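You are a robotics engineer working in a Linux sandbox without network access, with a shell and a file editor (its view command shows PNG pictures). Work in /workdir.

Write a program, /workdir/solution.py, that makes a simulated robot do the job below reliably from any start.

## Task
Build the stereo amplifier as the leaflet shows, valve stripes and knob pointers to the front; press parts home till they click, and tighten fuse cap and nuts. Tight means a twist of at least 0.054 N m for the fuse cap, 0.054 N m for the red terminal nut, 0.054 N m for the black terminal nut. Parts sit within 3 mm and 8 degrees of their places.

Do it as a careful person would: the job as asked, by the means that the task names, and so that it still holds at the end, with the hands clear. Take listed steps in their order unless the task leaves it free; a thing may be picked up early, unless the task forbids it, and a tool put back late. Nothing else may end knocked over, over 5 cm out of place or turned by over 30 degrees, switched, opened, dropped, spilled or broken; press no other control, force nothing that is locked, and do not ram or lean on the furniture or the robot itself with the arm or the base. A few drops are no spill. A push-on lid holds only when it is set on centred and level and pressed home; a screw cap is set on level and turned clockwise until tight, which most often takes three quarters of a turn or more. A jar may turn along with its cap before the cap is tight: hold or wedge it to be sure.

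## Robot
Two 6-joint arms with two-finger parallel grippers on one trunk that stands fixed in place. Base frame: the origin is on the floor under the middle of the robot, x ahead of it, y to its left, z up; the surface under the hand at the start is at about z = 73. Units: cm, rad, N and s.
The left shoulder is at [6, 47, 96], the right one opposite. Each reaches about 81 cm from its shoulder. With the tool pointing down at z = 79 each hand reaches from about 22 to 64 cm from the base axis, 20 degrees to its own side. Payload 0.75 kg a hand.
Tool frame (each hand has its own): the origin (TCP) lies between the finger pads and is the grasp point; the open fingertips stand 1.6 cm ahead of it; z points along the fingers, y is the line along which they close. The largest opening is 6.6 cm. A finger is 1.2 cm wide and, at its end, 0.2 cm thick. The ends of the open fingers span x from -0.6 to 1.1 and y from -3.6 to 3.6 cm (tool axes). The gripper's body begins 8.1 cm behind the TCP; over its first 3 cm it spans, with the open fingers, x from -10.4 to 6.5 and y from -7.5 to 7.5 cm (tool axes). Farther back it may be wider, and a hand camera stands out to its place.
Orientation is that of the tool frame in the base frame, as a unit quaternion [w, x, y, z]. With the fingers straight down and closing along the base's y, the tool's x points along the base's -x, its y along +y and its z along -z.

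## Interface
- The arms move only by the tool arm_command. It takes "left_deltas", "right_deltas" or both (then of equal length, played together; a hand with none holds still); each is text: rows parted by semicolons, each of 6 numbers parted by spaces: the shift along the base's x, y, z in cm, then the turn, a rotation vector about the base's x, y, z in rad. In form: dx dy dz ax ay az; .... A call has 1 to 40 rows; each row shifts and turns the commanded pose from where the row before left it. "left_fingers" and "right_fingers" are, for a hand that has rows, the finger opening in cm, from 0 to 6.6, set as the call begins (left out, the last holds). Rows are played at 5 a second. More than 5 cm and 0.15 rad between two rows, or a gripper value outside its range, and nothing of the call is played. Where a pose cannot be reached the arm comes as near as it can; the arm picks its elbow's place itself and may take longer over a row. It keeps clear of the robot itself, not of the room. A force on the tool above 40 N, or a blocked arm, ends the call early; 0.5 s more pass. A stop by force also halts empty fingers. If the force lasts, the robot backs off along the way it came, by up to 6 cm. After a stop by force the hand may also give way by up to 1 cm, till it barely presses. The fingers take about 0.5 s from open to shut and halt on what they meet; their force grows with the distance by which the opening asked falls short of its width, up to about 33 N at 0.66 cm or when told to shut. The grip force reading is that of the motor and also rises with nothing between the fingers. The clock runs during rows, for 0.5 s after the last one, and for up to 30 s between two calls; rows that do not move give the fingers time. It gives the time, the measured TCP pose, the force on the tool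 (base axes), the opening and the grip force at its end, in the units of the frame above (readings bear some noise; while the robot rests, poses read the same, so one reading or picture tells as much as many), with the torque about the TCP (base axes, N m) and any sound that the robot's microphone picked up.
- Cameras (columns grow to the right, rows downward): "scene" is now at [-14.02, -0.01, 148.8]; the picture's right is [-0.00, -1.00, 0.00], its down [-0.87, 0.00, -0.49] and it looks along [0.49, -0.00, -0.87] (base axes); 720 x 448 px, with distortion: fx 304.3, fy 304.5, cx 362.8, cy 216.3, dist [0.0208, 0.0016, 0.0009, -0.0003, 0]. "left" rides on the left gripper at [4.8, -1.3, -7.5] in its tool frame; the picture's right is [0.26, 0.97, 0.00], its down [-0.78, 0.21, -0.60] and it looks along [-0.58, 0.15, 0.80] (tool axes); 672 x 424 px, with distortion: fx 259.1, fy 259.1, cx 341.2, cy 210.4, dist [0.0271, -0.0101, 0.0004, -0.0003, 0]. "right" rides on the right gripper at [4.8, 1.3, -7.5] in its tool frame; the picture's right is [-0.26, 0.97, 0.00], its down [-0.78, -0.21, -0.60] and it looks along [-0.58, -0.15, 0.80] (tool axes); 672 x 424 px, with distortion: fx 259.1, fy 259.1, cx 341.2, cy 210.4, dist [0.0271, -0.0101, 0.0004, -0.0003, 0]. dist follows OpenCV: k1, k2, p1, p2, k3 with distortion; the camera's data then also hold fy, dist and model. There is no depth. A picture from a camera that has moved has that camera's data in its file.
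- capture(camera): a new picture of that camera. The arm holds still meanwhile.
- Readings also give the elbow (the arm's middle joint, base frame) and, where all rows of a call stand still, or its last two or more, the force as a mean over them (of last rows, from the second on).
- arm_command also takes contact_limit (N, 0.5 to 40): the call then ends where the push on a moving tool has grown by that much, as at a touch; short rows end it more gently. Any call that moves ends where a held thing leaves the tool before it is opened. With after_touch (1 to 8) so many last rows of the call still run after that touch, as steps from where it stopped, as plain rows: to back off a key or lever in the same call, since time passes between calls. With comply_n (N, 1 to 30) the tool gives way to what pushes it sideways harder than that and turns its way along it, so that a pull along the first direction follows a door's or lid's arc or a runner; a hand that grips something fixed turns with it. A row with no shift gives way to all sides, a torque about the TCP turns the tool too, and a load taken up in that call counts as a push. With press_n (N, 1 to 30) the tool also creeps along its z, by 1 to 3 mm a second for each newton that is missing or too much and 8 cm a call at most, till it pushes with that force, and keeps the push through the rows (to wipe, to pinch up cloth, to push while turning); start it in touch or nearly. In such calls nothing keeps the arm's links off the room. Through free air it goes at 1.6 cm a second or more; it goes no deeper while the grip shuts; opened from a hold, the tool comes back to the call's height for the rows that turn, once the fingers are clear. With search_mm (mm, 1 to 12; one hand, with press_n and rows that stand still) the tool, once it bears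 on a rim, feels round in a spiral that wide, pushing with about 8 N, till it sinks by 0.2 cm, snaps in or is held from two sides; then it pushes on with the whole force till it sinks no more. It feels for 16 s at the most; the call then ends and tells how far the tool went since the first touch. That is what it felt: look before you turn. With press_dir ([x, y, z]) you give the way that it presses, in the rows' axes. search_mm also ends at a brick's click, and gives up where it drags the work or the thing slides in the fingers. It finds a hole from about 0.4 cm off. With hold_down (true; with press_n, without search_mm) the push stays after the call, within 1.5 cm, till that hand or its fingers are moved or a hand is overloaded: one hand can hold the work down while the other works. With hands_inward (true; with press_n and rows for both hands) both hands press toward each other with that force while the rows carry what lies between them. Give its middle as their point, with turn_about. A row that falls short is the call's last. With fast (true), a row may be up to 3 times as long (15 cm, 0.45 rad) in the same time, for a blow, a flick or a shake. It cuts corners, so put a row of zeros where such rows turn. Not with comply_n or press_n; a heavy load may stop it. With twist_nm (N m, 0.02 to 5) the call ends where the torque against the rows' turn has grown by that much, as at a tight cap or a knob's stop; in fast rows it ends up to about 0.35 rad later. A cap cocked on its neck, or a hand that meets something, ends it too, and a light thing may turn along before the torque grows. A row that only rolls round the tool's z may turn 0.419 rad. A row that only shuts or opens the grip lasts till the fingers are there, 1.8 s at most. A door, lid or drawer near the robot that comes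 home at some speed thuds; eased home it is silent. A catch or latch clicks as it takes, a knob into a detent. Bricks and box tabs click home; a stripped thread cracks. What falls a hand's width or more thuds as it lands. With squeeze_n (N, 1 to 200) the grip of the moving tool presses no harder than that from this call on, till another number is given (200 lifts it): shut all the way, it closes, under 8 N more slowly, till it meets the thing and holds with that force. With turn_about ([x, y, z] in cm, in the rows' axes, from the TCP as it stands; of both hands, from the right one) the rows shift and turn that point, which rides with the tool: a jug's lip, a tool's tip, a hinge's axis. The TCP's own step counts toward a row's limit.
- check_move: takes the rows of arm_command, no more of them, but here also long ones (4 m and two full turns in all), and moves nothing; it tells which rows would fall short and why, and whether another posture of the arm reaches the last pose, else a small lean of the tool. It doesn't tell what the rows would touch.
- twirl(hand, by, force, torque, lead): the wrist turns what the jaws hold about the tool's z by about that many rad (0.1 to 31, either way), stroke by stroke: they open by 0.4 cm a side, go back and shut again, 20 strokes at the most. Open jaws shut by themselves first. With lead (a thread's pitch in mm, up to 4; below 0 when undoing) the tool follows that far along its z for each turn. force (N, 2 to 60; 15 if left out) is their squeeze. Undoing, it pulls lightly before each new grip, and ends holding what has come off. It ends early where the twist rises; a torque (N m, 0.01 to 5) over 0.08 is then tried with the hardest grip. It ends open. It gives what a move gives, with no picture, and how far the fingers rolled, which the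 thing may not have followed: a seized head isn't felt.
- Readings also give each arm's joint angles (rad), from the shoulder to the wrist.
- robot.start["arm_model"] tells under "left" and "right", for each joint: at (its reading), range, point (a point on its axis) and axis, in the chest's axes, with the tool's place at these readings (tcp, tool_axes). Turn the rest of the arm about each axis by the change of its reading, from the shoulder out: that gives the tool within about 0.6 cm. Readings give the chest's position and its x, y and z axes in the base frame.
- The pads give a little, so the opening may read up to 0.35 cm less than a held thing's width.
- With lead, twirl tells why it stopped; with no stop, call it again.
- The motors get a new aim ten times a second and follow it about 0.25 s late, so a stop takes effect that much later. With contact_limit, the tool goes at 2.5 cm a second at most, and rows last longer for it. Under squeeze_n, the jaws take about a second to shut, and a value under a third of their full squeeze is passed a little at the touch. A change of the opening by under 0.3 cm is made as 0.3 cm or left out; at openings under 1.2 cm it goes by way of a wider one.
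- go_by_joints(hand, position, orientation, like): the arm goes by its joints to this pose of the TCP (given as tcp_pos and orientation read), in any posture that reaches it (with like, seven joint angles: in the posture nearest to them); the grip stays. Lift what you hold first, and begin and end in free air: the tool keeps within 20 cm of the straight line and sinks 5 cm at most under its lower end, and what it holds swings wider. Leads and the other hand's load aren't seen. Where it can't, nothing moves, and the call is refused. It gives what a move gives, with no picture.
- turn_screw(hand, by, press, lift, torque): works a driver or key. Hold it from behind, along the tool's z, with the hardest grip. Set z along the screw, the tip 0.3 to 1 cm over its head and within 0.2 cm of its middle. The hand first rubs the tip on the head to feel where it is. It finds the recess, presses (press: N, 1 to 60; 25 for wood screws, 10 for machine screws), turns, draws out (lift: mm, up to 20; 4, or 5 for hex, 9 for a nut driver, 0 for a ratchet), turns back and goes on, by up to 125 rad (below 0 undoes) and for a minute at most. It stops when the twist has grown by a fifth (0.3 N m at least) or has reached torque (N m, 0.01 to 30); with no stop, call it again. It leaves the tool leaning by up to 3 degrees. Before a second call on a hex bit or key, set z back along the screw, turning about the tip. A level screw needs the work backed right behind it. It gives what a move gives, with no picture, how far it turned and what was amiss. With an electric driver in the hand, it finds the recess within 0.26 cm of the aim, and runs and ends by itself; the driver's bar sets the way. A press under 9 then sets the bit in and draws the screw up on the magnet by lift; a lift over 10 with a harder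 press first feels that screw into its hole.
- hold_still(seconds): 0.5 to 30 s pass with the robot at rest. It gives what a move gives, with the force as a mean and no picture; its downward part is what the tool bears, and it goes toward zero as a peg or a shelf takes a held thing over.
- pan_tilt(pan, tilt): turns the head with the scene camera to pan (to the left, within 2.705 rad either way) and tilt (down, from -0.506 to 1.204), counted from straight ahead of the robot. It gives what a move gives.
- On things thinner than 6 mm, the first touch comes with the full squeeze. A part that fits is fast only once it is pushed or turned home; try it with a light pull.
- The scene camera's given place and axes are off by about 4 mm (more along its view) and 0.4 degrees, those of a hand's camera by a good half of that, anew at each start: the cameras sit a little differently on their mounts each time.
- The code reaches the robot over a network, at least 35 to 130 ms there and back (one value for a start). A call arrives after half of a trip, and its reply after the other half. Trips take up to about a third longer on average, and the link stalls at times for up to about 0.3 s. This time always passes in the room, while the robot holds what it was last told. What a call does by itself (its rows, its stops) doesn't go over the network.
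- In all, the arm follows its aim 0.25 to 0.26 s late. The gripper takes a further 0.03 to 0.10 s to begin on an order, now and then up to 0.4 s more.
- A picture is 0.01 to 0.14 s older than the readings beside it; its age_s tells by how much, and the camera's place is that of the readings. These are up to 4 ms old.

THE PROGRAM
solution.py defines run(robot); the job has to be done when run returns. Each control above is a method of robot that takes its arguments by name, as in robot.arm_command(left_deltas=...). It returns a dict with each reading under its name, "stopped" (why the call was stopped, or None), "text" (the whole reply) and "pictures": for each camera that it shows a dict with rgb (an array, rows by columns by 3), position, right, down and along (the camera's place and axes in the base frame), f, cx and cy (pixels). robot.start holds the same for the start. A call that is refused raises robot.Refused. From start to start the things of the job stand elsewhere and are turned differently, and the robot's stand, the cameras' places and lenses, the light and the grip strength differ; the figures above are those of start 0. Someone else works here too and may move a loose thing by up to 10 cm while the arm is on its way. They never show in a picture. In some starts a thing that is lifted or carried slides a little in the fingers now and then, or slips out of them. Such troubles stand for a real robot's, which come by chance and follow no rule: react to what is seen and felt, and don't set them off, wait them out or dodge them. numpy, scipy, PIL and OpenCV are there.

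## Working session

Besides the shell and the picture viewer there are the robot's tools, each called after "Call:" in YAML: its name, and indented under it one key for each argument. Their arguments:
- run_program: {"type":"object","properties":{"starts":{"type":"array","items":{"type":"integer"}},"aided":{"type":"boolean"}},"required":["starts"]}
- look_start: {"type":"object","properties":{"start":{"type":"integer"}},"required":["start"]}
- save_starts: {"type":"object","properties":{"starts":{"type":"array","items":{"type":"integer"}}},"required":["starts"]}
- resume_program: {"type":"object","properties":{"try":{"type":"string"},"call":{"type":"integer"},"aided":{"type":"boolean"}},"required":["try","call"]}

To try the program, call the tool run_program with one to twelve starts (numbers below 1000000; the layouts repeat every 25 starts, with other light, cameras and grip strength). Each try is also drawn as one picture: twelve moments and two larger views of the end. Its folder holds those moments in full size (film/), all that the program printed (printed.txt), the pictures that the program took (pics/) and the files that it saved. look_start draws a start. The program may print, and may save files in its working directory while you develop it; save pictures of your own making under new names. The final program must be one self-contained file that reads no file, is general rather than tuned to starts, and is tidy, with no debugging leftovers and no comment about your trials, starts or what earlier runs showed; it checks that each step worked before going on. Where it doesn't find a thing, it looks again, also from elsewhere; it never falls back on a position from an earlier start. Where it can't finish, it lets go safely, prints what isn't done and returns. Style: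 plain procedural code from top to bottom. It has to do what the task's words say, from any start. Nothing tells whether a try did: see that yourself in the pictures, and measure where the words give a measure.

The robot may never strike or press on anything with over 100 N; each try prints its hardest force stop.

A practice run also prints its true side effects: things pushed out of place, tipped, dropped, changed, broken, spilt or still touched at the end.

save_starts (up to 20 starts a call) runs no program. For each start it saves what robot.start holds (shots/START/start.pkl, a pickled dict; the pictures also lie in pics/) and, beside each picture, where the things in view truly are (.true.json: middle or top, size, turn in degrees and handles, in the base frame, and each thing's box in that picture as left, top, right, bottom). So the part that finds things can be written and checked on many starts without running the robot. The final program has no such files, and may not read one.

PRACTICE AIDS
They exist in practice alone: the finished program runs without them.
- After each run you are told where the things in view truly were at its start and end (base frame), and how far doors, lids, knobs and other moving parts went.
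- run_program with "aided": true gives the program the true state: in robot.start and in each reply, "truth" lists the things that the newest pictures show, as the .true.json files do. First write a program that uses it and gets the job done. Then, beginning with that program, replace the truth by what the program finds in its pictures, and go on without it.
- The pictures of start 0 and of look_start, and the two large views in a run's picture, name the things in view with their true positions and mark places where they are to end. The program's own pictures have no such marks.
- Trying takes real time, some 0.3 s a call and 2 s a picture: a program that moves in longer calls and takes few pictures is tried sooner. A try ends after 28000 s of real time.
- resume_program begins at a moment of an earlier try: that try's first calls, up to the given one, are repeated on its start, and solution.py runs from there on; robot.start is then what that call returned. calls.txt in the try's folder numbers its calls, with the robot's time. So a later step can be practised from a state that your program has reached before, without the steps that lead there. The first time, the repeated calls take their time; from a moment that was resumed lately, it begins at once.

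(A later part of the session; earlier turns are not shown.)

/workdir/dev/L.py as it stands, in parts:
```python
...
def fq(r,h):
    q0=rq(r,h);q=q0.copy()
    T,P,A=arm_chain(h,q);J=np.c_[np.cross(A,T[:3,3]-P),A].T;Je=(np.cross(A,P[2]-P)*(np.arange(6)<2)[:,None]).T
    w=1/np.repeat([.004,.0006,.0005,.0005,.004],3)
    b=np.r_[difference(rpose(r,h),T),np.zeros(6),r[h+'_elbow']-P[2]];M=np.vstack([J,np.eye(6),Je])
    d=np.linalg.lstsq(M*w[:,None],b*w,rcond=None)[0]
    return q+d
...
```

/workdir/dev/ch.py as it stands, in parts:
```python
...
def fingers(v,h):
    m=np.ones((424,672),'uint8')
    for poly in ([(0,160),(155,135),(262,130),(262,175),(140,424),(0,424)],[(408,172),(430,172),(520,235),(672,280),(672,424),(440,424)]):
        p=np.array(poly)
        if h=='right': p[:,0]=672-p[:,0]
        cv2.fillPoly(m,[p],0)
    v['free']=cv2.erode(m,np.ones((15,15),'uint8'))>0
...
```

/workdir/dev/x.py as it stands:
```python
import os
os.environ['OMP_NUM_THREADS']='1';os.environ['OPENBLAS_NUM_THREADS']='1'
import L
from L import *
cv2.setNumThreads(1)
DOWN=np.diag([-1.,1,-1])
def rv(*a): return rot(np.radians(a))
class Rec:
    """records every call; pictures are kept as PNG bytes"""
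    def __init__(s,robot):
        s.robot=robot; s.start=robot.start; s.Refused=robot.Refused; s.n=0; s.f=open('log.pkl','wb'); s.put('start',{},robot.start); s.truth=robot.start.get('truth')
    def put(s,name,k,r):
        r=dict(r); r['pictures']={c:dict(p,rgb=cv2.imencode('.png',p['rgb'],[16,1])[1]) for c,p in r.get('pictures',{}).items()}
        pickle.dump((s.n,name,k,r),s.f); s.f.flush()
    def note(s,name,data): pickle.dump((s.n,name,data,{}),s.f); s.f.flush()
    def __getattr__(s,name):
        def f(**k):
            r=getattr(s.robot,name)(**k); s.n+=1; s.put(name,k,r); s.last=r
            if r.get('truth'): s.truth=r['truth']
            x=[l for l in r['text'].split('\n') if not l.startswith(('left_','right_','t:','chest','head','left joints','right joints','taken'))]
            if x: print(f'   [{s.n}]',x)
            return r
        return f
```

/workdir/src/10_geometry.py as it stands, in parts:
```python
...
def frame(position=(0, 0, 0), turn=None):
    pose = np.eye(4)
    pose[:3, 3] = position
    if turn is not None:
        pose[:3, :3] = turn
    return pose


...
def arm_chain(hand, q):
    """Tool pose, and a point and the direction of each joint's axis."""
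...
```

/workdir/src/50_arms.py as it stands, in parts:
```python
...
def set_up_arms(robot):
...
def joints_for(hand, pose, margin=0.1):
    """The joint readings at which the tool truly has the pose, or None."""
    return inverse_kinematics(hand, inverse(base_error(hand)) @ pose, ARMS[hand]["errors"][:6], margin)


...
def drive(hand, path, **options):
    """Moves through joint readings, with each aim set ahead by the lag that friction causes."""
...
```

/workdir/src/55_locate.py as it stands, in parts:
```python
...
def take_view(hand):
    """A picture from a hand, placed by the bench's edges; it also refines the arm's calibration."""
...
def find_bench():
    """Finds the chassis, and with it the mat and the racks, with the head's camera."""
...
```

View /workdir/start0/pics/000_scene.png

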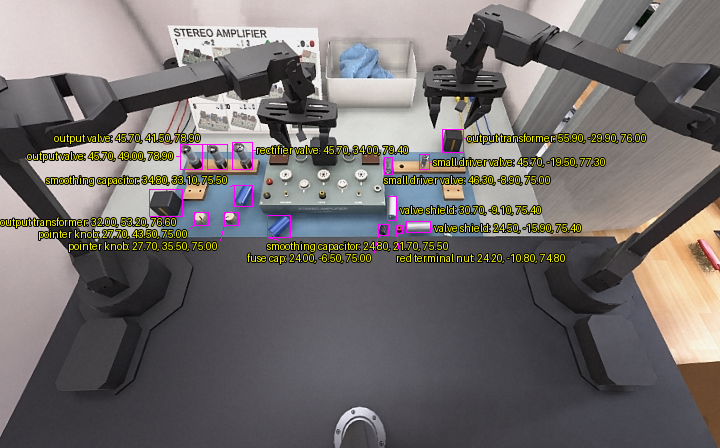

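```bash
cd /workdir && cat tab.py && python3 tab.py | head -120; cat mont.py; ls runs/003_start0 runs/003_start0/pics runs/005_start4/pics | head -80
```

```text
import json,glob,sys,collections
by=collections.defaultdict(list)
for s in range(20):
    t={}
    for f in glob.glob(f'shots/{s}/pics/*.true.json'):
        for x in json.load(open(f))['things']:
            t[(x['name'],tuple(x['centre']))]=x
    for k,x in sorted(t.items()):
        by[k[0]].append((s,x))
for n,l in by.items():
    print(n, l[0][1]['size'], set(k for _,x in l for k in x))
    print('   '+' | '.join(f"{s}: {x['centre'][0]:.0f},{x['centre'][1]:.0f},{x['centre'][2]} y{x['yaw']:.0f} t{x['tilt']}" for s,x in l))
cartridge fuse [0.6, 0.6, 3.2] {'tilt', 'size', 'yaw', 'centre', 'name', 'box', 'foot_top_z'}
   0: 46,-26,75.6 y-90 t0 | 1: 61,-36,75.6 y-90 t0 | 2: 56,-36,75.6 y-90 t0 | 3: 46,-26,75.6 y-90 t0 | 4: 56,-36,75.6 y-90 t0 | 5: 46,-26,75.6 y-90 t0 | 6: 46,-26,75.6 y-90 t0 | 7: 61,-36,75.6 y-90 t0 | 8: 56,-36,75.6 y-90 t0 | 9: 56,-36,75.6 y-90 t0 | 10: 46,-26,75.6 y-90 t0 | 11: 61,-36,75.6 y-90 t0 | 12: 61,-36,75.6 y-90 t0 | 13: 56,-36,75.6 y-90 t0 | 14: 46,-26,75.6 y-90 t0 | 15: 46,-26,75.6 y-90 t0 | 16: 46,-26,75.6 y-90 t0 | 17: 61,-36,75.6 y-90 t0 | 18: 46,-26,75.6 y-90 t0 | 19: 56,-36,75.6 y-90 t0
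fuse cap [2.0, 2.0, 2.5] {'tilt', 'size', 'yaw', 'centre', 'name', 'foot_top_z'}
   0: 24,-6,75.0 y162 t89 | 13: 36,-36,75.0 y-4 t89
output transformer [5.2, 5.2, 6.2] {'tilt', 'size', 'yaw', 'centre', 'name', 'box', 'foot_top_z'}
   0: 32,53,76.6 y86 t90 | 0: 56,-30,76.0 y-7 t77 | 1: 48,45,76.4 y90 t101 | 1: 56,-45,76.5 y-90 t100 | 2: 32,-35,76.6 y134 t90 | 2: 41,42,76.6 y82 t90 | 3: 32,52,76.6 y89 t90 | 3: 53,-37,75.6 y39 t90 | 4: 46,44,76.6 y90 t110 | 4: 64,-41,76.3 y0 t95 | 5: 23,24,76.6 y4 t90 | 5: 32,-37,76.1 y-90 t84 | 6: 32,53,76.6 y94 t90 | 6: 49,-40,75.6 y-34 t90 | 7: 40,-42,76.6 y-98 t90 | 7: 52,43,76.7 y90 t95 | 8: 27,-22,76.2 y-180 t101 | 8: 64,37,76.3 y0 t93 | 9: 31,-30,76.6 y174 t90 | 9: 46,45,76.5 y90 t109 | 10: 27,-31,76.6 y3 t90 | 10: 33,53,76.6 y93 t90 | 11: 34,37,76.4 y180 t95 | 11: 50,-46,76.2 y-90 t99 | 12: 41,41,76.6 y38 t90 | 12: 59,-48,76.0 y-101 t78 | 13: 45,42,76.9 y-170 t23 | 13: 48,-46,76.2 y-89 t103 | 14: 40,-32,76.9 y50 t23 | 14: 54,46,76.3 y0 t88 | 15: 35,52,76.9 y-16 t23 | 15: 49,-37,76.1 y-83 t90 | 16: 31,55,76.5 y90 t97 | 16: 47,-38,76.1 y-112 t90 | 17: 33,-25,76.3 y180 t94 | 17: 44,41,76.6 y27 t90 | 18: 28,-31,76.6 y-34 t90 | 18: 35,55,76.3 y90 t89 | 19: 44,43,76.6 y90 t90 | 19: 44,-47,76.1 y-53 t90
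output valve [3.1, 3.1, 9.4] {'tilt', 'size', 'yaw', 'centre', 'name', 'box', 'foot_top_z'}
   0: 46,42,78.9 y-55 t0 | 0: 46,49,78.9 y-115 t0 | 1: 61,32,78.9 y-55 t0 | 1: 61,39,78.9 y-115 t0 | 2: 56,32,78.9 y-55 t0 | 2: 56,39,78.9 y-115 t0 | 3: 46,42,78.9 y-55 t0 | 3: 46,49,78.9 y-115 t0 | 4: 56,32,78.9 y-55 t0 | 4: 56,39,78.9 y-115 t0 | 5: 46,42,78.9 y-55 t0 | 5: 46,49,78.9 y-115 t0 | 6: 46,42,78.9 y-55 t0 | 6: 46,49,78.9 y-115 t0 | 7: 61,32,78.9 y-55 t0 | 7: 61,39,78.9 y-115 t0 | 8: 56,32,78.9 y-55 t0 | 8: 56,39,78.9 y-115 t0 | 9: 56,32,78.9 y-55 t0 | 9: 56,39,78.9 y-115 t0 | 10: 46,42,78.9 y-55 t0 | 10: 46,49,78.9 y-115 t0 | 11: 61,32,78.9 y-55 t0 | 11: 61,39,78.9 y-115 t0 | 12: 61,32,78.9 y-55 t0 | 12: 61,39,78.9 y-115 t0 | 13: 56,32,78.9 y-55 t0 | 14: 46,42,78.9 y-55 t0 | 14: 46,49,78.9 y-115 t0 | 15: 46,42,78.9 y-55 t0 | 15: 46,49,78.9 y-115 t0 | 16: 46,42,78.9 y-55 t0 | 16: 46,49,78.9 y-115 t0 | 17: 61,32,78.9 y-55 t0 | 17: 61,39,78.9 y-115 t0 | 18: 46,42,78.9 y-55 t0 | 18: 46,49,78.9 y-115 t0 | 19: 56,32,78.9 y-55 t0 | 19: 56,39,78.9 y-115 t0
pointer knob [2.9, 3.0, 2.1] {'tilt', 'size', 'yaw', 'centre', 'name', 'box', 'foot_top_z'}
   0: 28,36,75.0 y-145 t0 | 0: 28,44,75.0 y-50 t0 | 1: 43,26,75.0 y-145 t0 | 1: 43,34,75.0 y-50 t0 | 2: 38,34,75.0 y-50 t0 | 2: 38,24,75.0 y149 t0 | 3: 28,44,75.0 y-50 t0 | 3: 29,37,75.0 y-156 t0 | 4: 37,32,75.0 y175 t0 | 4: 38,26,75.0 y-145 t0 | 5: 28,36,75.0 y-145 t0 | 5: 28,44,75.0 y-50 t0 | 6: 28,36,75.0 y-145 t0 | 6: 28,44,75.0 y-50 t0 | 7: 43,26,75.0 y-145 t0 | 7: 43,34,75.0 y-50 t0 | 8: 37,27,75.0 y178 t0 | 8: 38,34,75.0 y-50 t0 | 9: 39,24,75.0 y-41 t0 | 9: 41,35,75.0 y134 t0 | 10: 28,36,75.0 y-145 t0 | 10: 28,44,75.0 y-50 t0 | 11: 43,26,75.0 y-145 t0 | 11: 43,34,75.0 y-50 t0 | 12: 43,26,75.0 y-145 t0 | 12: 43,34,75.0 y-50 t0 |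 13: 38,26,75.0 y-145 t0 | 13: 38,34,75.0 y-50 t0 | 14: 28,36,75.0 y-145 t0 | 14: 29,45,75.0 y0 t0 | 15: 26,45,75.0 y77 t0 | 15: 28,36,75.0 y-145 t0 | 16: 28,36,75.0 y-145 t0 | 16: 28,44,75.0 y-50 t0 | 17: 43,26,75.0 y-145 t0 | 17: 43,34,75.0 y-50 t0 | 18: 28,36,75.0 y-145 t0 | 18: 28,44,75.0 y-50 t0 | 19: 38,26,75.0 y-145 t0 | 19: 38,34,75.0 y-50 t0
rectifier valve [4.0, 4.0, 10.4] {'tilt', 'size', 'yaw', 'centre', 'name', 'box', 'foot_top_z'}
   0: 46,34,79.4 y-70 t0 | 1: 61,24,79.4 y-70 t0 | 2: 56,24,79.4 y-70 t0 | 3: 46,34,79.4 y-70 t0 | 4: 56,24,79.4 y-70 t0 | 5: 46,34,79.4 y-70 t0 | 6: 46,34,79.4 y-70 t0 | 7: 61,24,79.4 y-70 t0 | 8: 56,24,79.4 y-70 t0 | 9: 56,24,79.4 y-70 t0 | 10: 46,34,79.4 y-70 t0 | 11: 61,24,79.4 y-70 t0 | 12: 61,24,79.4 y-70 t0 | 13: 56,24,79.4 y-70 t0 | 14: 46,34,79.4 y-70 t0 | 15: 46,34,79.4 y-70 t0 | 16: 46,34,79.4 y-70 t0 | 17: 61,24,79.4 y-70 t0 | 18: 46,34,79.4 y-70 t0 | 19: 56,24,79.4 y-70 t0
red terminal nut [1.8, 1.8, 1.6] {'tilt', 'size', 'yaw', 'centre', 'name', 'box', 'foot_top_z'}
   0: 24,-11,74.8 y-72 t0 | 1: 45,-28,74.8 y-135 t0 | 2: 38,-27,74.8 y-33 t0 | 3: 30,-22,74.8 y-33 t0 | 4: 51,-34,74.8 y66 t0 | 5: 24,-6,74.8 y143 t0 | 6: 24,-2,74.8 y-14 t0 | 7: 47,-28,74.8 y-69 t0 | 8: 52,-35,74.8 y122 t0 | 9: 36,-14,74.8 y123 t0 | 10: 26,-1,74.8 y-60 t0 | 11: 50,-32,74.8 y86 t0 | 12: 40,-30,74.8 y159 t0 | 13: 34,-28,74.8 y35 t0 | 14: 40,-22,74.8 y92 t0 | 15: 24,-26,74.8 y-84 t0 | 16: 26,-24,74.8 y-154 t0 | 17: 54,-22,74.8 y72 t0 | 18: 26,9,74.8 y114 t0 | 19: 50,-36,74.8 y150 t0
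small driver valve [2.1, 2.1, 5.6] {'tilt', 'size', 'yaw', 'centre', 'name', 'box', 'foot_top_z'}
   0: 46,-20,77.3 y-120 t0 | 0: 46,-9,75.0 y-94 t90 | 1: 61,-30,77.3 y-120 t0 | 1: 61,-23,77.3 y-75 t0 | 2: 56,-30,77.3 y-120 t0 | 2: 56,-23,77.3 y-75 t0 | 3: 46,-20,77.3 y-120 t0 | 3: 46,-13,77.3 y-75 t0 | 4: 56,-30,77.3 y-120 t0 | 4: 56,-23,77.3 y-75 t0 | 5: 46,-20,77.3 y-120 t0 | 5: 46,-13,77.3 y-75 t0 | 6: 46,-20,77.3 y-120 t0 | 6: 46,-13,77.3 y-75 t0 | 7: 61,-30,77.3 y-120 t0 | 7: 61,-23,77.3 y-75 t0 | 8: 56,-30,77.3 y-120 t0 | 8: 56,-23,77.3 y-75 t0 | 9: 56,-30,77.3 y-120 t0 | 9: 56,-19,75.0 y-84 t90 | 10: 46,-20,77.3 y-120 t0 | 10: 46,-13,77.3 y-75 t0 | 11: 61,-30,77.3 y-120 t0 | 11: 61,-23,77.3 y-75 t0 | 12: 61,-30,77.3 y-120 t0 | 12: 61,-23,77.3 y-75 t0 | 13: 56,-30,77.3 y-120 t0 | 13: 56,-23,77.3 y-75 t0 | 14: 46,-20,77.3 y-120 t0 | 14: 46,-13,77.3 y-75 t0 | 15: 46,-20,77.3 y-120 t0 | 15: 46,-13,77.3 y-75 t0 | 16: 46,-20,77.3 y-120 t0 | 16: 46,-13,77.3 y-75 t0 | 17: 61,-30,77.3 y-120 t0 | 17: 61,-23,77.3 y-75 t0 | 18: 46,-20,77.3 y-120 t0 | 18: 46,-13,77.3 y-75 t0 | 19: 56,-30,77.3 y-120 t0 | 19: 56,-23,77.3 y-75 t0
smoothing capacitor [3.0, 3.0, 5.8] {'tilt', 'size', 'yaw', 'centre', 'name', 'box', 'foot_top_z'}
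   0: 25,22,75.5 y51 t90 | 0: 35,33,75.5 y-105 t90 | 1: 39,17,75.5 y66 t90 | 1: 49,31,75.5 y59 t90 | 2: 49,20,75.5 y14 t90 | 2: 49,27,75.5 y-45 t90 | 3: 25,24,75.5 y-25 t90 | 3: 37,42,75.5 y16 t90 | 4: 35,4,75.5 y72 t90 | 4: 45,22,75.5 y-69 t90 | 5: 37,32,76.9 y-90 t0 | 5: 37,39,76.9 y-90 t0 | 6: 25,26,75.5 y8 t90 | 6: 40,39,75.5 y75 t90 | 7: 52,24,75.5 y-7 t90 | 7: 54,31,75.5 y50 t90 | 8: 35,7,75.5 y-39 t90 | 8: 45,32,75.5 y-95 t90 | 9: 47,22,76.9 y-90 t0 | 9: 47,29,76.9 y-90 t0 | 10: 25,18,75.5 y66 t90 | 10: 34,34,75.5 y45 t90 | 11: 39,12,75.5 y-35 t90 | 11: 40,19,75.5 y-121 t90 | 12: 44,20,75.5 y16 t90 | 12: 52,22,76.9 y-90 t0 | 13: 36,16,75.5 y-91 t90 | 13: 44,30,75.5 y62 t90 | 14: 35,34,75.5 y-112 t90 | 14: 40,40,75.5 y-95 t90 | 15: 33,41,75.5 y-88 t90 | 15: 36,36,75.5 y66 t90 | 16: 26,21,75.5 y71 t90 | 16: 32,30,75.5 y-84 t90 | 17: 40,5,75.5 y-79 t90 | 17: 40,19,75.5 y-53 t90 | 18: 34,33,75.5 y-47 t90 | 18: 37,39,76.9 y-90 t0 | 19: 35,12,75.5 y-14 t90 | 19: 35,-0,75.5 y-61 t90
valve shield [2.8, 2.8, 6.3] {'tilt', 'size', 'yaw', 'centre', 'name', 'box', 'foot_top_z'}
   0: 24,-16,75.4 y-178 t90 | 0: 31,-9,75.4 y85 t90 | 1: 40,-18,75.4 y-9 t90 | 1: 56,-21,75.4 y36 t90 | 2: 36,-9,75.4 y-112 t90 | 2: 50,-20,75.4 y151 t90 | 3: 32,-16,75.4 y-70 t90 | 3: 40,-22,75.4 y-36 t90 | 4: 35,-10,75.4 y-137 t90 | 4: 35,-20,75.4 y-57 t90 | 5: 40,-12,75.4 y-31 t90 | 5: 41,-24,75.4 y48 t90 | 6: 31,-12,75.4 y-19 t90 | 6: 41,-22,75.4 y13 t90 | 7: 53,-22,75.4 y83 t90 | 7: 55,-30,75.4 y41 t90 | 8: 46,-22,75.4 y-164 t90 | 8: 47,-28,75.4 y-116 t90 | 9: 42,-22,75.4 y93 t90 | 9: 44,-29,75.4 y8 t90 | 10: 24,-20,75.4 y98 t90 | 10: 39,-22,75.4 y-89 t90 | 11: 40,-20,75.4 y-3 t90 | 11: 42,-8,75.4 y0 t90 | 12: 39,-4,75.4 y-94 t90 | 12: 56,-33,75.4 y22 t90 | 13: 48,-22,75.4 y-47 t90 | 13: 51,-28,75.4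 y0 t90 | 14: 24,3,75.4 y-86 t90 | 14: 36,-23,75.4 y-82 t90 | 15: 26,-5,75.4 y-15 t90 | 15: 28,-11,75.4 y-91 t90 | 16: 25,-2,75.4 y-164 t90 | 16: 38,-17,75.4 y-142 t90 | 17: 42,-24,75.4 y-16 t90 | 17: 55,-31,75.4 y-147 t90 | 18: 26,-20,75.4 y64 t90 | 18: 34,-21,75.4 y48 t90 | 19: 42,-35,75.4 y15 t90 | 19: 50,-32,75.4 y-72 t90
black terminal nut [1.8, 1.8, 1.6] {'tilt', 'size', 'yaw', 'centre', 'name', 'box', 'foot_top_z'}
   1: 39,-46,73.8 y-110 t0 | 2: 65,-38,73.8 y100 t0 | 3: 32,-34,74.8 y-44 t0 | 4: 34,-48,73.8 y135 t180 | 5: 42,-40,73.8 y51 t0 | 6: 36,-36,73.8 y-130 t0 | 7: 48,-47,73.8 y-64 t0 | 8: 56,-47,73.8 y29 t0 | 9: 60,-47,73.8 y-91 t0 | 10: 57,-27,73.8 y-60 t90 | 11: 40,-47,73.8 y99 t180 | 12: 36,-42,74.8 y112 t0 | 13: 26,-34,73.8 y-129 t180 | 14: 49,-30,74.8 y-81 t0 | 15: 23,-21,74.8 y-158 t0 | 16: 26,-32,74.8 y55 t0 | 17: 42,-45,73.8 y-103 t0 | 18: 40,-40,73.8 y-84 t0 | 19: 30,-25,74.8 y156 t0
#!/usr/bin/env python3
"""mont.py [-r] [-c cols] [-s scale] [-k x0,y0,x1,y1] files -> /tmp/m.png"""
import sys,cv2,numpy as np,os
a=sys.argv[1:];rot=False;cols=2;sc=1;crop=None;out='/tmp/m.png'
while a and a[0].startswith('-'):
    o=a.pop(0)
    if o=='-r':rot=True
    if o=='-c':cols=int(a.pop(0))
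    if o=='-s':sc=float(a.pop(0))
    if o=='-o':out=a.pop(0)
    if o=='-k':crop=[int(x) for x in a.pop(0).split(',')]
ims=[]
for f in a:
    im=cv2.imread(f)
    if crop: im=im[crop[1]:crop[3],crop[0]:crop[2]]
    if rot: im=im[::-1,::-1]
    im=cv2.resize(im,None,fx=sc,fy=sc,interpolation=cv2.INTER_CUBIC if sc>=1 else cv2.INTER_AREA)
    cv2.putText(im,os.path.basename(f)[:-4],(2,12),0,.4,(0,255,255),1);ims.append(im)
H=max(i.shape[0] for i in ims);W=max(i.shape[1] for i in ims)
ims=[cv2.copyMakeBorder(i,0,H-i.shape[0],0,W-i.shape[1],0) for i in ims]
cols=min(cols,len(ims))
while len(ims)%cols: ims.append(ims[0]*0)
cv2.imwrite(out,np.vstack([np.hstack(ims[i:i+cols]) for i in range(0,len(ims),cols)]))
runs/003_start0:
calls.txt
film
film.png
pics
printed.txt
solution.py

runs/003_start0/pics:
000_left.json
000_left.png
000_right.json
000_right.png
000_scene.json
000_scene.png
002_left.json
002_left.png
004_left.json
004_left.png
006_left.json
006_left.png
010_left.json
010_left.png
012_left.json
012_left.png
017_left.json
017_left.png
019_left.json
019_left.png
025_scene.json
025_scene.png

runs/005_start4/pics:
000_left.json
000_left.png
000_right.json
000_right.png
000_scene.json
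000_scene.png
005_scene.json
005_scene.png
058_left.json
058_left.png
061_left.json
061_left.png
064_left.json
064_left.png
069_left.json
069_left.png
073_left.json
073_left.png
075_left.json
075_left.png
080_left.json
080_left.png
085_left.json
085_left.png
087_left.json
087_left.png
092_left.json
092_left.png
095_left.json
095_left.png
098_left.json
098_left.png
102_left.json
102_left.png
106_left.json
106_left.png
108_left.json
108_left.png
113_left.json
113_left.png
117_left.json
117_left.png
119_left.json
119_left.png
124_left.json
124_left.png
127_left.json
```

```bash
cd /workdir && python3 mont.py -r -c 2 runs/003_start0/pics/0{04,06,10,12}_left.png && ls runs/005_start4/pics/*.png | wc -l
```

```text
123
```

View /tmp/m.png

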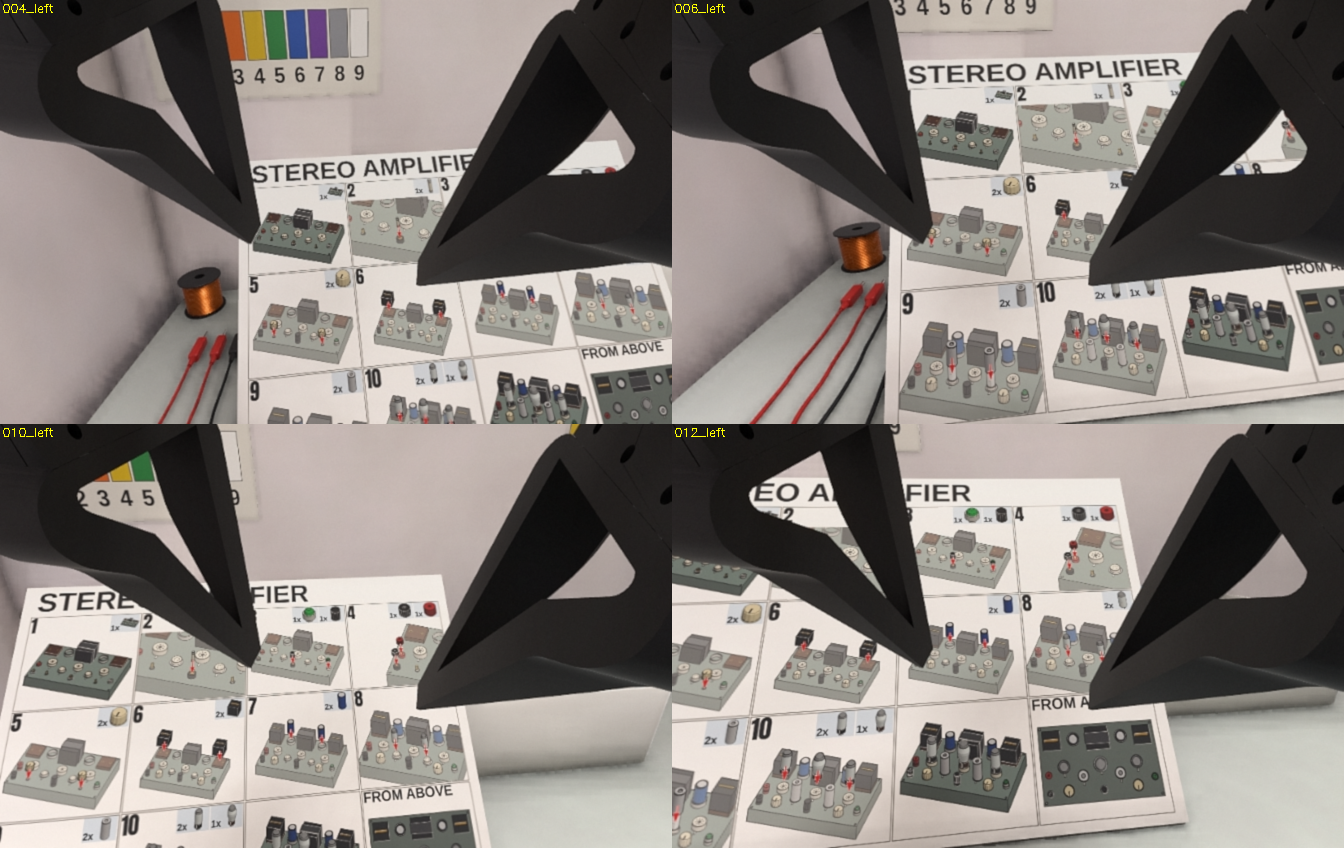

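```bash
cd /workdir && cat runs/006_start4/solution.py && cat runs/006_start4/printed.txt | cut -c1-150 | head -90; cat dev/old.py
```

```text
import sys; sys.path.insert(0,'/workdir/dev')
from x import *
def run(robot):
    x=Xp(robot)
    try: main(x,robot)
    finally: x.save()
def main(x,robot):
    home={h:frame([28,42*sg,106],DOWN) for h,sg in SIDE.items()}
    for h in SIDE: x.go(h,home[h])
    h='left';sg=1
    x.go(h,frame([42,15*sg,92],rv(0,0,-30*sg)@rv(0,-20,0)@DOWN))
    q0=x.aim[h].copy()
    for j in (0,4,3):
        for a in list(range(0,24,2))+list(range(24,-2,-2)):
            x.goq(h,q0+a*1e-3*np.eye(6)[j])
    for j in (1,2):
        for a in list(range(0,60,5))+list(range(60,-5,-5)):
            x.goq(h,q0+a*1e-3*np.eye(6)[j])
    for k in range(4):
        for a in (50,0,-50,0): x.goq(h,q0+a*1e-3*np.array([1,-1,1,1,1,1]),n=(1,4)[k//2])
def postures(hand, pose, margin=0.1):
    """The sets of joint angles that reach the pose, well inside their ranges."""
    side = SIDE[hand]
    wrist = pose[:3, 3] - WRIST_TO_TCP * pose[:3, 2] - shoulder(hand)
    out, reach, upper = math.hypot(*wrist[:2]), math.hypot(*wrist), math.hypot(*UPPER_ARM)
    if not 17.0 < reach < upper + FOREARM - 0.3 - 12 * margin or out < 9.0:
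        return []
    heading = math.atan2(wrist[1], wrist[0])
    lift = math.atan2(wrist[2], out) + math.acos(
        (upper ** 2 + reach ** 2 - FOREARM ** 2) / (2 * upper * reach))
    dip = math.atan2(upper * math.sin(lift) - wrist[2], out - upper * math.cos(lift))
    lean = math.atan2(UPPER_ARM[2], UPPER_ARM[0]) - lift
    m = (rot(heading * Z) @ rot(dip * Y)).T @ pose[:3, :3] @ FLANGE_TO_TOOL.T
    found = []
    for flip in (1, -1):
        q = np.array([-side * heading, lean, dip - lean + np.pi / 2,
                      -side * math.atan2(flip * m[1, 0], -flip * m[2, 0]),
                      flip * math.acos(min(1.0, max(-1.0, m[0, 0]))),
                      -side * math.atan2(flip * m[0, 1], flip * m[0, 2])])
        if np.all(q > JOINT_LOW + margin) and np.all(q < JOINT_HIGH - margin):
            found.append(q)
    return found
```

```bash
cd /workdir && cat > /tmp/a.py <<'E'
import sys; sys.path.insert(0,'/workdir/dev')
from L import *
log=pickle.load(open('runs/006_start4/log.pkl','rb'))
g=[e for e in log if e[0]=='go' and e[1]=='left']
q0=g[1][2]
for e in g[1:]:
    print(((e[2]-q0)*1e3).round(0),((fq(e[4],'left')-q0)*1e3).round(1),e[4]['left_force'])
E
python3 /tmp/a.py | cut -c1-110 | awk 'NR<=27 || (NR>=77)'
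```

```text
[0. 0. 0. 0. 0. 0.] [ -9.5 -22.1   9.1  30.5  16.1 -30. ] [-4.4, 4.8, 0.3]
[0. 0. 0. 0. 0. 0.] [ -7.1 -20.5   8.4  27.9  14.7 -28. ] [-5.3, 5.0, 1.3]
[2. 0. 0. 0. 0. 0.] [ -7.1 -20.5   8.4  27.9  14.7 -28. ] [-4.8, 5.2, 0.7]
[4. 0. 0. 0. 0. 0.] [ -5.5 -19.6   8.2  27.5  12.9 -26.6] [-4.8, 5.6, 0.2]
[6. 0. 0. 0. 0. 0.] [ -1.8 -18.1   2.4  24.3  14.8 -22.2] [-5.1, 5.1, -0.6]
[8. 0. 0. 0. 0. 0.] [ -1.7 -18.    2.5  31.2  15.9 -29.4] [-4.7, 3.7, 0.5]
[10.  0.  0.  0.  0.  0.] [ -0.5 -17.6   2.6  31.9  12.6 -30. ] [-3.0, 2.8, 1.7]
[12.  0.  0.  0.  0.  0.] [  0.5 -17.7   3.   32.5  11.6 -29.7] [-2.3, 2.8, -0.4]
[14.  0.  0.  0.  0.  0.] [  1.4 -18.1   2.5  33.2  12.8 -29.6] [-3.9, 2.8, 0.2]
[16.  0.  0.  0.  0.  0.] [  8.4 -18.2   2.7  23.2  12.6 -26.7] [-2.4, 2.8, 0.7]
[18.  0.  0.  0.  0.  0.] [  9.7 -18.3   2.9  23.2  13.1 -25.5] [-2.9, 3.5, 0.8]
[20.  0.  0.  0.  0.  0.] [ 11.3 -18.2   2.5  23.4  12.6 -22.6] [-1.8, 2.8, 1.7]
[22.  0.  0.  0.  0.  0.] [ 11.7 -18.1   3.   29.2  12.1 -29.7] [-1.2, 3.0, 1.5]
[24.  0.  0.  0.  0.  0.] [ 12.2 -18.1   2.8  29.    8.9 -29.5] [0.4, -0.5, 2.8]
[22.  0.  0.  0.  0.  0.] [ 12.2 -18.1   2.8  29.    8.9 -29.5] [-2.2, 2.0, 1.5]
[20.  0.  0.  0.  0.  0.] [ 12.2 -17.7   3.4  29.3   8.2 -29.5] [-5.1, 5.7, 0.2]
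[18.  0.  0.  0.  0.  0.] [ 12.3 -17.4   3.8  29.4   7.4 -29.5] [-2.6, 3.9, 1.9]
[16.  0.  0.  0.  0.  0.] [ 11.9 -17.3   3.7  29.1   7.1 -29.6] [-3.7, 0.9, 1.3]
[14.  0.  0.  0.  0.  0.] [ 10.6 -17.    3.1  29.1   9.2 -27.2] [-5.8, 5.2, -0.7]
[12.  0.  0.  0.  0.  0.] [  6.1 -15.7   1.3  27.6  11.1 -26.4] [-4.8, 4.0, -0.7]
[10.  0.  0.  0.  0.  0.] [  4.9 -15.5   1.3  26.2  10.5 -28. ] [-3.8, 4.0, -0.7]
[8. 0. 0. 0. 0. 0.] [  2.6 -15.8   1.2  25.8  11.9 -31.1] [-5.6, 3.4, -1.2]
[6. 0. 0. 0. 0. 0.] [  0.1 -17.1   2.8  29.2   9.9 -34.2] [-3.4, 2.1, 0.8]
[4. 0. 0. 0. 0. 0.] [ -1.  -17.    3.   28.6   9.  -33.7] [-0.9, -0.3, 1.4]
[2. 0. 0. 0. 0. 0.] [ -3.8 -15.4   0.8  32.5  11.2 -34.7] [0.2, 0.1, 2.2]
[0. 0. 0. 0. 0. 0.] [ -6.3 -15.3   1.   32.1  10.9 -34. ] [-2.3, 0.3, 1.9]
[0. 0. 0. 0. 0. 0.] [ -6.3 -15.3   1.   32.1  10.9 -34. ] [-2.5, 0.2, 2.3]
[0. 0. 0. 0. 0. 0.] [ -7.5 -15.6   0.7  30.1  13.6 -30. ] [-2.5, 1.3, 0.0]
[0. 5. 0. 0. 0. 0.] [ -8.  -13.2   2.4  32.1  11.3 -30.5] [-3.0, 3.7, 1.0]
[ 0. 10.  0.  0.  0.  0.] [ -7.1  -8.9   1.4  30.1   9.9 -29.5] [-1.9, 3.3, 1.5]
[ 0. 15.  0.  0.  0.  0.] [ -7.7  -7.1   0.8  31.4   6.4 -30.1] [0.1, 0.3, 3.5]
[ 0. 20.  0.  0.  0.  0.] [ -8.2  -1.7   2.9  31.4   6.2 -30. ] [-2.2, 2.7, 0.9]
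[ 0. 25.  0.  0.  0.  0.] [ -6.4   5.9   1.8  27.6  11.  -29.1] [-5.6, 4.8, -1.1]
[ 0. 30.  0.  0.  0.  0.] [ -7.7   7.8   2.7  29.6   9.4 -30.1] [0.4, -0.7, 3.4]
[ 0. 35.  0.  0.  0.  0.] [ -7.7  13.8   6.3  29.4   9.3 -30.6] [-6.1, 5.6, 0.4]
[ 0. 40.  0.  0.  0.  0.] [ -6.6  15.3   6.   27.   10.6 -29.4] [-1.7, 1.6, 1.4]
[ 0. 45.  0.  0.  0.  0.] [ -7.6  19.7   5.3  29.5   6.2 -28.2] [-2.2, 2.2, 1.3]
[ 0. 50.  0.  0.  0.  0.] [ -6.9  25.4   5.9  29.2  10.7 -28.7] [-2.4, 3.0, 2.3]
[ 0. 55.  0.  0.  0.  0.] [ -7.3  29.9   8.4  27.8   6.7 -28.4] [-3.5, 3.8, -0.8]
[ 0. 60.  0.  0.  0.  0.] [ -7.1  35.3   7.6  28.6  10.1 -28.2] [-3.0, 3.7, 0.9]
[ 0. 55.  0.  0.  0.  0.] [ -7.1  35.3   7.7  28.6   9.9 -28.2] [-4.5, 3.4, -0.5]
[ 0. 50.  0.  0.  0.  0.] [ -7.1  35.3   8.1  26.3   8.5 -27.1] [-3.6, 3.2, -0.9]
[ 0. 45.  0.  0.  0.  0.] [ -7.2  35.3   7.5  26.8  11.  -27.2] [-3.9, 3.1, -1.9]
[ 0. 40.  0.  0.  0.  0.] [ -6.9  35.4   7.4  28.8  12.  -26.9] [-2.6, 2.0, -0.8]
[ 0. 35.  0.  0.  0.  0.] [ -7.3  35.3   7.5  26.6  11.4 -24.3] [-0.8, 1.2, -0.6]
[ 0. 30.  0.  0.  0.  0.] [ -7.2  35.5   7.3  28.4  11.8 -24.9] [1.1, -0.7, -1.8]
[ 0. 25.  0.  0.  0.  0.] [ -7.4  35.4   8.1  24.7  11.3 -24.8] [3.0, -1.6, -2.5]
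[ 0. 20.  0.  0.  0.  0.] [ -7.6  35.3   8.2  24.8   9.2 -24.8] [2.9, -3.4, -2.6]
[ 0. 15.  0.  0.  0.  0.] [ -7.4  35.3   5.9  25.6   9.2 -24.2] [0.1, -0.9, -4.8]
[ 0. 10.  0.  0.  0.  0.] [ -7.5  28.5   3.6  26.5  12.4 -24.7] [3.0, -2.1, -3.8]
[0. 5. 0. 0. 0. 0.] [ -7.6  19.7   4.5  27.   11.2 -24.4] [4.1, -4.2, -2.5]
[0. 0. 0. 0. 0. 0.] [ -7.9  17.7   4.5  27.3  11.4 -24.7] [3.8, -3.9, -3.1]
[0. 0. 0. 0. 0. 0.] [ -7.9  17.7   4.5  27.3  11.4 -24.7] [3.2, -2.4, -2.9]
[0. 0. 5. 0. 0. 0.] [ -7.9  14.4   8.8  27.4   3.9 -24.6] [5.8, -6.6, -0.4]
[ 0.  0. 10.  0.  0.  0.] [ -8.   14.    9.1  24.7   6.2 -22.8] [4.6, -2.7, -2.5]
[ 0.  0. 15.  0.  0.  0.] [ -8.   14.   18.3  24.2   6.3 -21.3] [6.8, -5.9, -0.5]
[ 0.  0. 20.  0.  0.  0.] [ -7.9  13.7  20.   25.9   6.8 -28.1] [5.2, -4.7, -2.4]
[ 0.  0. 25.  0.  0.  0.] [ -6.2  13.7  27.6  23.3   7.3 -21.7] [6.5, -6.3, -0.3]
[ 0.  0. 30.  0.  0.  0.] [ -6.5  13.4  35.2  23.3   3.9 -21.6] [6.4, -5.8, -1.1]
[ 0.  0. 35.  0.  0.  0.] [ -6.5  13.6  38.2  23.2   2.8 -20.2] [5.0, -3.9, -3.1]
[ 0.  0. 40.  0.  0.  0.] [ -6.8  13.5  37.8  25.3   5.6 -19.9] [4.7, -4.5, -1.9]
[ 0.  0. 45.  0.  0.  0.] [ -6.7  13.4  47.   25.4   6.6 -20.5] [6.1, -5.8, -1.8]
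[ 0.  0. 50.  0.  0.  0.] [ -6.8  13.3  47.1  25.5   6.3 -25.1] [4.9, -3.9, -1.9]
[ 0.  0. 55.  0.  0.  0.] [ -6.5  13.6  54.2  28.2   7.9 -27.6] [5.9, -5.7, -1.9]
[ 0.  0. 60.  0.  0.  0.] [ -6.9  13.4  60.9  26.    8.1 -27.1] [6.3, -5.4, -2.0]
[ 0.  0. 55.  0.  0.  0.] [ -6.4  13.4  61.   26.2   9.5 -25.6] [1.5, -1.2, -4.7]
[ 0.  0. 50.  0.  0.  0.] [ -6.7  13.4  60.3  27.9   9.7 -26.1] [2.1, -0.8, -1.8]
[ 0.  0. 45.  0.  0.  0.] [ -7.   13.4  52.6  27.5   9.7 -26.3] [-0.5, -1.0, -5.3]
[ 0.  0. 40.  0.  0.  0.] [ -6.6  13.5  48.7  28.4  10.6 -27. ] [0.5, -0.5, -3.1]
[ 0.  0. 35.  0.  0.  0.] [ -6.9  13.4  37.2  28.2  11.1 -27.3] [-0.5, 1.0, -4.1]
[ 0.  0. 30.  0.  0.  0.] [ -6.9  13.6  35.6  25.1  10.6 -26.7] [-0.6, 0.8, -3.8]
[ 0.  0. 25.  0.  0.  0.] [ -7.1  13.4  31.5  25.1  11.  -26.8] [2.9, -2.0, -2.7]
[ 0.  0. 20.  0.  0.  0.] [ -6.9  13.5  24.3  25.4  10.5 -27.1] [-0.2, 0.6, -4.2]
[ 0.  0. 15.  0.  0.  0.] [ -6.8  13.3  22.6  25.4   9.7 -27. ] [3.0, -2.1, -2.4]
[ 0.  0. 10.  0.  0.  0.] [ -6.7  13.4  16.4  25.5   9.4 -27.1] [0.0, -0.2, -5.0]
[0. 0. 5. 0. 0. 0.] [ -7.   13.5  13.8  26.    9.9 -27.4] [0.4, -0.5, -2.6]
[0. 0. 0. 0. 0. 0.] [ -6.9  13.5   4.7  25.9  10.1 -27.6] [-0.1, 0.2, -4.2]
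[ 50. -50.  50.  50.  50.  50.] [ 37.8 -32.3  41.6  72.   58.4  15.1] [5.5, -5.8, -1.8]
[0. 0. 0. 0. 0. 0.] [  0.2 -18.2   2.5  32.1  16.4 -21. ] [-4.9, 4.1, 0.8]
[-50.  50. -50. -50. -50. -50.] [-58.9  37.4 -55.4  -6.4 -25.4 -90.8] [-5.9, 3.9, 0.8]
[0. 0. 0. 0. 0. 0.] [-10.8  27.4 -13.8  22.7   7.5 -27.7] [6.2, -5.9, -2.6]
[ 50. -50.  50.  50.  50.  50.] [ 41.8 -33.2  43.1  72.2  51.4  23.9] [6.4, -5.3, -1.6]
[0. 0. 0. 0. 0. 0.] [ -0.5 -13.6  -2.   30.2  24.1 -20.9] [-4.4, 5.0, 1.7]
[-50.  50. -50. -50. -50. -50.] [-53.2  35.8 -50.3 -12.  -29.4 -82.6] [-5.9, 4.2, 0.6]
[0. 0. 0. 0. 0. 0.] [ -8.1  29.  -19.9  23.8   8.7 -35.3] [6.8, -5.4, -1.7]
[ 50. -50.  50.  50.  50.  50.] [ 37.5 -36.7  50.4  73.5  50.2  17.1] [6.7, -5.9, -2.4]
[0. 0. 0. 0. 0. 0.] [ -5.9 -24.   12.6  34.8  14.4 -30.3] [-4.6, 4.6, 1.1]
[-50.  50. -50. -50. -50. -50.] [-55.1  29.9 -35.2 -13.  -46.  -82.5] [-4.6, 4.3, 0.4]
[0. 0. 0. 0. 0. 0.] [ -8.3  16.7  -0.7  19.9   0.8 -23.7] [6.6, -6.5, -1.9]
[ 50. -50.  50.  50.  50.  50.] [ 39.  -38.2  53.8  74.7  47.5  20.8] [4.9, -6.1, -1.4]
[0. 0. 0. 0. 0. 0.] [ -7.  -20.2  10.6  37.5  13.4 -27.5] [-5.5, 4.4, 0.3]
[-50.  50. -50. -50. -50. -50.] [-54.2  26.2 -38.6 -10.5 -33.7 -81. ] [-6.6, 4.0, -0.1]
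[0. 0. 0. 0. 0. 0.] [ -7.5  19.   -3.6  21.6   3.9 -22.9] [6.4, -5.6, -2.1]
```

```bash
cd /workdir && cat > /tmp/a.py <<'E'
import sys; sys.path.insert(0,'/workdir/dev')
from L import *
log=pickle.load(open('runs/006_start4/log.pkl','rb'))
g=[e for e in log if e[0]=='go' and e[1]=='left']
q0=g[1][2];D=[];T=[]
for e in g[1:]:
    q=fq(e[4],'left');t,P,A=arm_chain('left',q);J=np.c_[np.cross(A,t[:3,3]-P)/100,A]
    tau=J@np.r_[e[4]['left_force'],e[4]['left_torque']]
    D.append(e[2]-q);T.append(-tau)
D=np.array(D);T=np.array(T)
for j in range(6):
    p=np.polyfit(D[:,j],T[:,j],1);print(j,p,np.std(T[:,j]-np.polyval(p,D[:,j])),np.percentile(T[:,j],[2,50,98]))
for d,t in list(zip(D,T))[76:104]: print((d*1e3).round(0),t.round(2))
print(g[5][4].get('text'))
E
python3 /tmp/a.py
```

```text
0 [19.467 -0.137] 0.2827321874131303 [-0.623  0.022  0.528]
1 [33.529 -0.369] 0.5763607046803879 [-1.877 -0.055  1.114]
2 [147.354   0.039] 1.2263010377340837 [-2.428 -0.587  2.418]
3 [10.38  0.28] 0.08738064450411381 [-0.237  0.005  0.171]
4 [144.045   1.27 ] 0.6671693518686003 [-1.55  -0.41   1.735]
5 [ 0.393 -0.011] 0.036409603154493916 [-0.077  0.003  0.068]
[  8.  16.  -1. -30. -14.  30.] [-0.26 -0.26 -1.01 -0.21 -0.68 -0.08]
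[  8.  18.  -2. -32. -11.  31.] [ 0.36  0.16 -1.26  0.07 -0.98  0.01]
[  7.  19.  -1. -30. -10.  30.] [ 0.58  0.39 -0.81  0.1  -0.79 -0.02]
[  8.  22.  -1. -31.  -6.  30.] [ 0.2   1.42  0.9   0.04 -0.06 -0.05]
[  8.  22.  -3. -31.  -6.  30.] [ 0.24  0.4  -0.67  0.08 -0.49  0.02]
[  6.  19.  -2. -28. -11.  29.] [-0.09 -0.65 -2.48 -0.06 -1.26  0.02]
[  8.  22.  -3. -30.  -9.  30.] [-0.08  1.44  1.16 -0.05  0.14 -0.04]
[  8.  21.  -6. -29.  -9.  31.] [ 0.03  0.01 -2.28 -0.02 -1.32  0.02]
[  7.  25.  -6. -27. -11.  29.] [ 0.04  0.41 -0.42 -0.01 -0.5  -0.  ]
[  8.  25.  -5. -30.  -6.  28.] [ 0.1   0.56 -0.46 -0.01 -0.41 -0.02]
[  7.  25.  -6. -29. -11.  29.] [ 0.34  0.73 -0.63  0.06 -0.76 -0.02]
[  7.  25.  -8. -28.  -7.  28.] [ 0.23 -0.45 -1.71  0.   -0.81 -0.01]
[  7.  25.  -8. -29. -10.  28.] [ 0.39  0.04 -1.35  0.06 -0.96 -0.02]
[  7.  20.  -8. -29. -10.  28.] [-0.22 -0.5  -1.91 -0.09 -1.02  0.  ]
[  7.  15.  -8. -26.  -8.  27.] [ 0.01 -0.76 -1.91 -0.13 -1.01 -0.03]
[  7.  10.  -8. -27. -11.  27.] [-0.11 -0.98 -2.01 -0.15 -0.83 -0.04]
[  7.   5.  -7. -29. -12.  27.] [-0.1  -0.42 -1.17 -0.04 -0.51 -0.01]
[  7.  -0.  -7. -27. -11.  24.] [ 0.2  -0.34 -0.63 -0.01 -0.28 -0.04]
[  7.  -5.  -7. -28. -12.  25.] [ 0.07 -0.82 -0.21  0.09  0.1   0.05]
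[  7. -10.  -8. -25. -11.  25.] [ 0.43 -1.15  0.1   0.03  0.32 -0.06]
[  8. -15.  -8. -25.  -9.  25.] [-0.27 -1.23  0.35 -0.06  0.45  0.01]
[  7. -20.  -6. -26.  -9.  24.] [-0.3  -2.06 -1.15 -0.1   0.05  0.01]
[  8. -18.  -4. -26. -12.  25.] [ 0.2  -1.64 -0.1   0.07  0.44  0.01]
[  8. -15.  -4. -27. -11.  24.] [-0.22 -0.96  0.98  0.03  0.9   0.04]
[  8. -18.  -4. -27. -11.  25.] [-0.2  -1.41  0.5   0.01  0.65  0.04]
[  8. -18.  -4. -27. -11.  25.] [ 0.15 -1.35  0.14  0.04  0.41  0.01]
[  8. -14.  -4. -27.  -4.  25.] [-0.52 -0.02  2.39 -0.05  1.38  0.03]
[  8. -14.   1. -25.  -6.  23.] [ 0.47 -0.67  1.09  0.1   1.09 -0.02]
t: 16.2
left_tcp_pos: [41.61, 15.04, 92.66]
left_orientation: [0.164, 0.257, 0.951, -0.052]
left_force: [-5.1, 5.1, -0.6]
left_torque: [0.0, 0.09, -0.02]
left_opening: 6.61
left_grasp_force: 0.0
left_joint angles: [0.757, 0.267, 0.0, 1.712, -0.086, 0.824, 0.276]
left_elbow: [15.91, 37.58, 123.41]
right_tcp_pos: [28.21, -42.14, 106.28]
right_orientation: [-0.004, -0.002, 1.0, 0.001]
right_force: [6.1, 1.3, 3.7]
right_torque: [-0.11, 0.2, 0.0]
right_opening: 6.61
right_grasp_force: 0.1
right_joint angles: [0.213, -0.429, 0.0, 1.984, 0.003, 1.595, 0.208]
right_elbow: [-0.89, -48.51, 125.8]
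left joints allow a turn about the tool's z of: [3.316, -2.793]
chest position: [0.01, -0.0, 96.01]
chest axes: [[1.0, 0.0, 0.0], [0.0, 1.0, 0.0], [0.0, 0.0, 1.0]]
head pan, tilt: [0.117, 1.021]
```

```bash
cd /workdir && cat > solution.py <<'E'
import sys; sys.path.insert(0,'/workdir/dev')
from x import *
import ch
def cf(v,h): ch.fingers(v,h); return v['free']
L.clear_of_fingers=cf; L.parts_model=lambda:None
def run(robot):
    R=Rec(robot); set_up_arms(R)
    home={h:frame([28,42*sg,106],DOWN) for h,sg in SIDE.items()}
    def go(h,T,**k):
        q=joints_for(h,T)
        if q is None: print('no',T[:3,3]); return False
        drive(h,[q,q,q],**k); return True
    for h in SIDE: go(h,home[h])
    if robot.start['left_tcp_pos'][0]==33.15:
        go('left',frame([42,15,92],rv(0,0,-30)@rv(0,-20,0)@DOWN))
        for tag,d,n in (('z',[0,0,-.1,0,0,0],40),('t',[.03,.03,0,0,0,0],20),('-t',[-.03,-.03,0,0,0,0],25),('r',[.05,-.05,0,0,0,0],25),('-r',[-.05,.05,0,0,0,0],30),('rz',[0,0,0,0,0,.0015],40),('-rz',[0,0,0,0,0,-.0015],20)):
            R.note('tag',tag)
            for i in range(n): R.arm_command(left_deltas=' '.join(map(str,d)))
        R.note('tag','big')
        R.arm_command(left_deltas='2 2 2 .05 .05 .05;2 2 2 .05 .05 .05')
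        for i in range(6): R.hold_still(seconds=.5)
        for i in range(6): R.arm_command(left_deltas=STILL)
        return
    print(find_bench(),WORLD['bench'][:3,3]); c=WORLD['bench'][:3,3]
    for h,sg in SIDE.items():
        for p,yaw,tilt in (((-3,10,15),-40,0),((-3,8,12),-80,-15),((-6,12,12),-130,0),((-3,14,11),-50,-30),((-8,8,14),-70,-60),((0,30,15),0,0),((-3,38,13),40,10),((-8,30,12),-100,0)):
            if go(h,frame(c+np.multiply(p,[1,sg,1]),rv(0,0,yaw*sg)@rv(0,tilt,0)@DOWN)):
                v=take_view(h)
        go(h,home[h])
    R.note('arms',{h:dict(a) for h,a in ARMS.items()})
    go('right',frame([30,-9,100],rv(0,0,75)@rv(0,-55,0)@DOWN))
    for o in (6.6,1.5):
      for yaw in (75,30,-15,-60,-105,-150,-195)[::1 if o>2 else -1]:
        if go('left',frame([35,9,96],rv(0,0,yaw)@DOWN),fingers=o): R.capture(camera='right')
    for o in (0,.6,1.2,1.8,2.4,3,4,5.2,6.6):
        R.arm_command(left_deltas=STILL+';'+STILL,right_deltas=STILL+';'+STILL,left_fingers=o,right_fingers=o); R.capture(camera='right')
E
```

```text
(no output)
```

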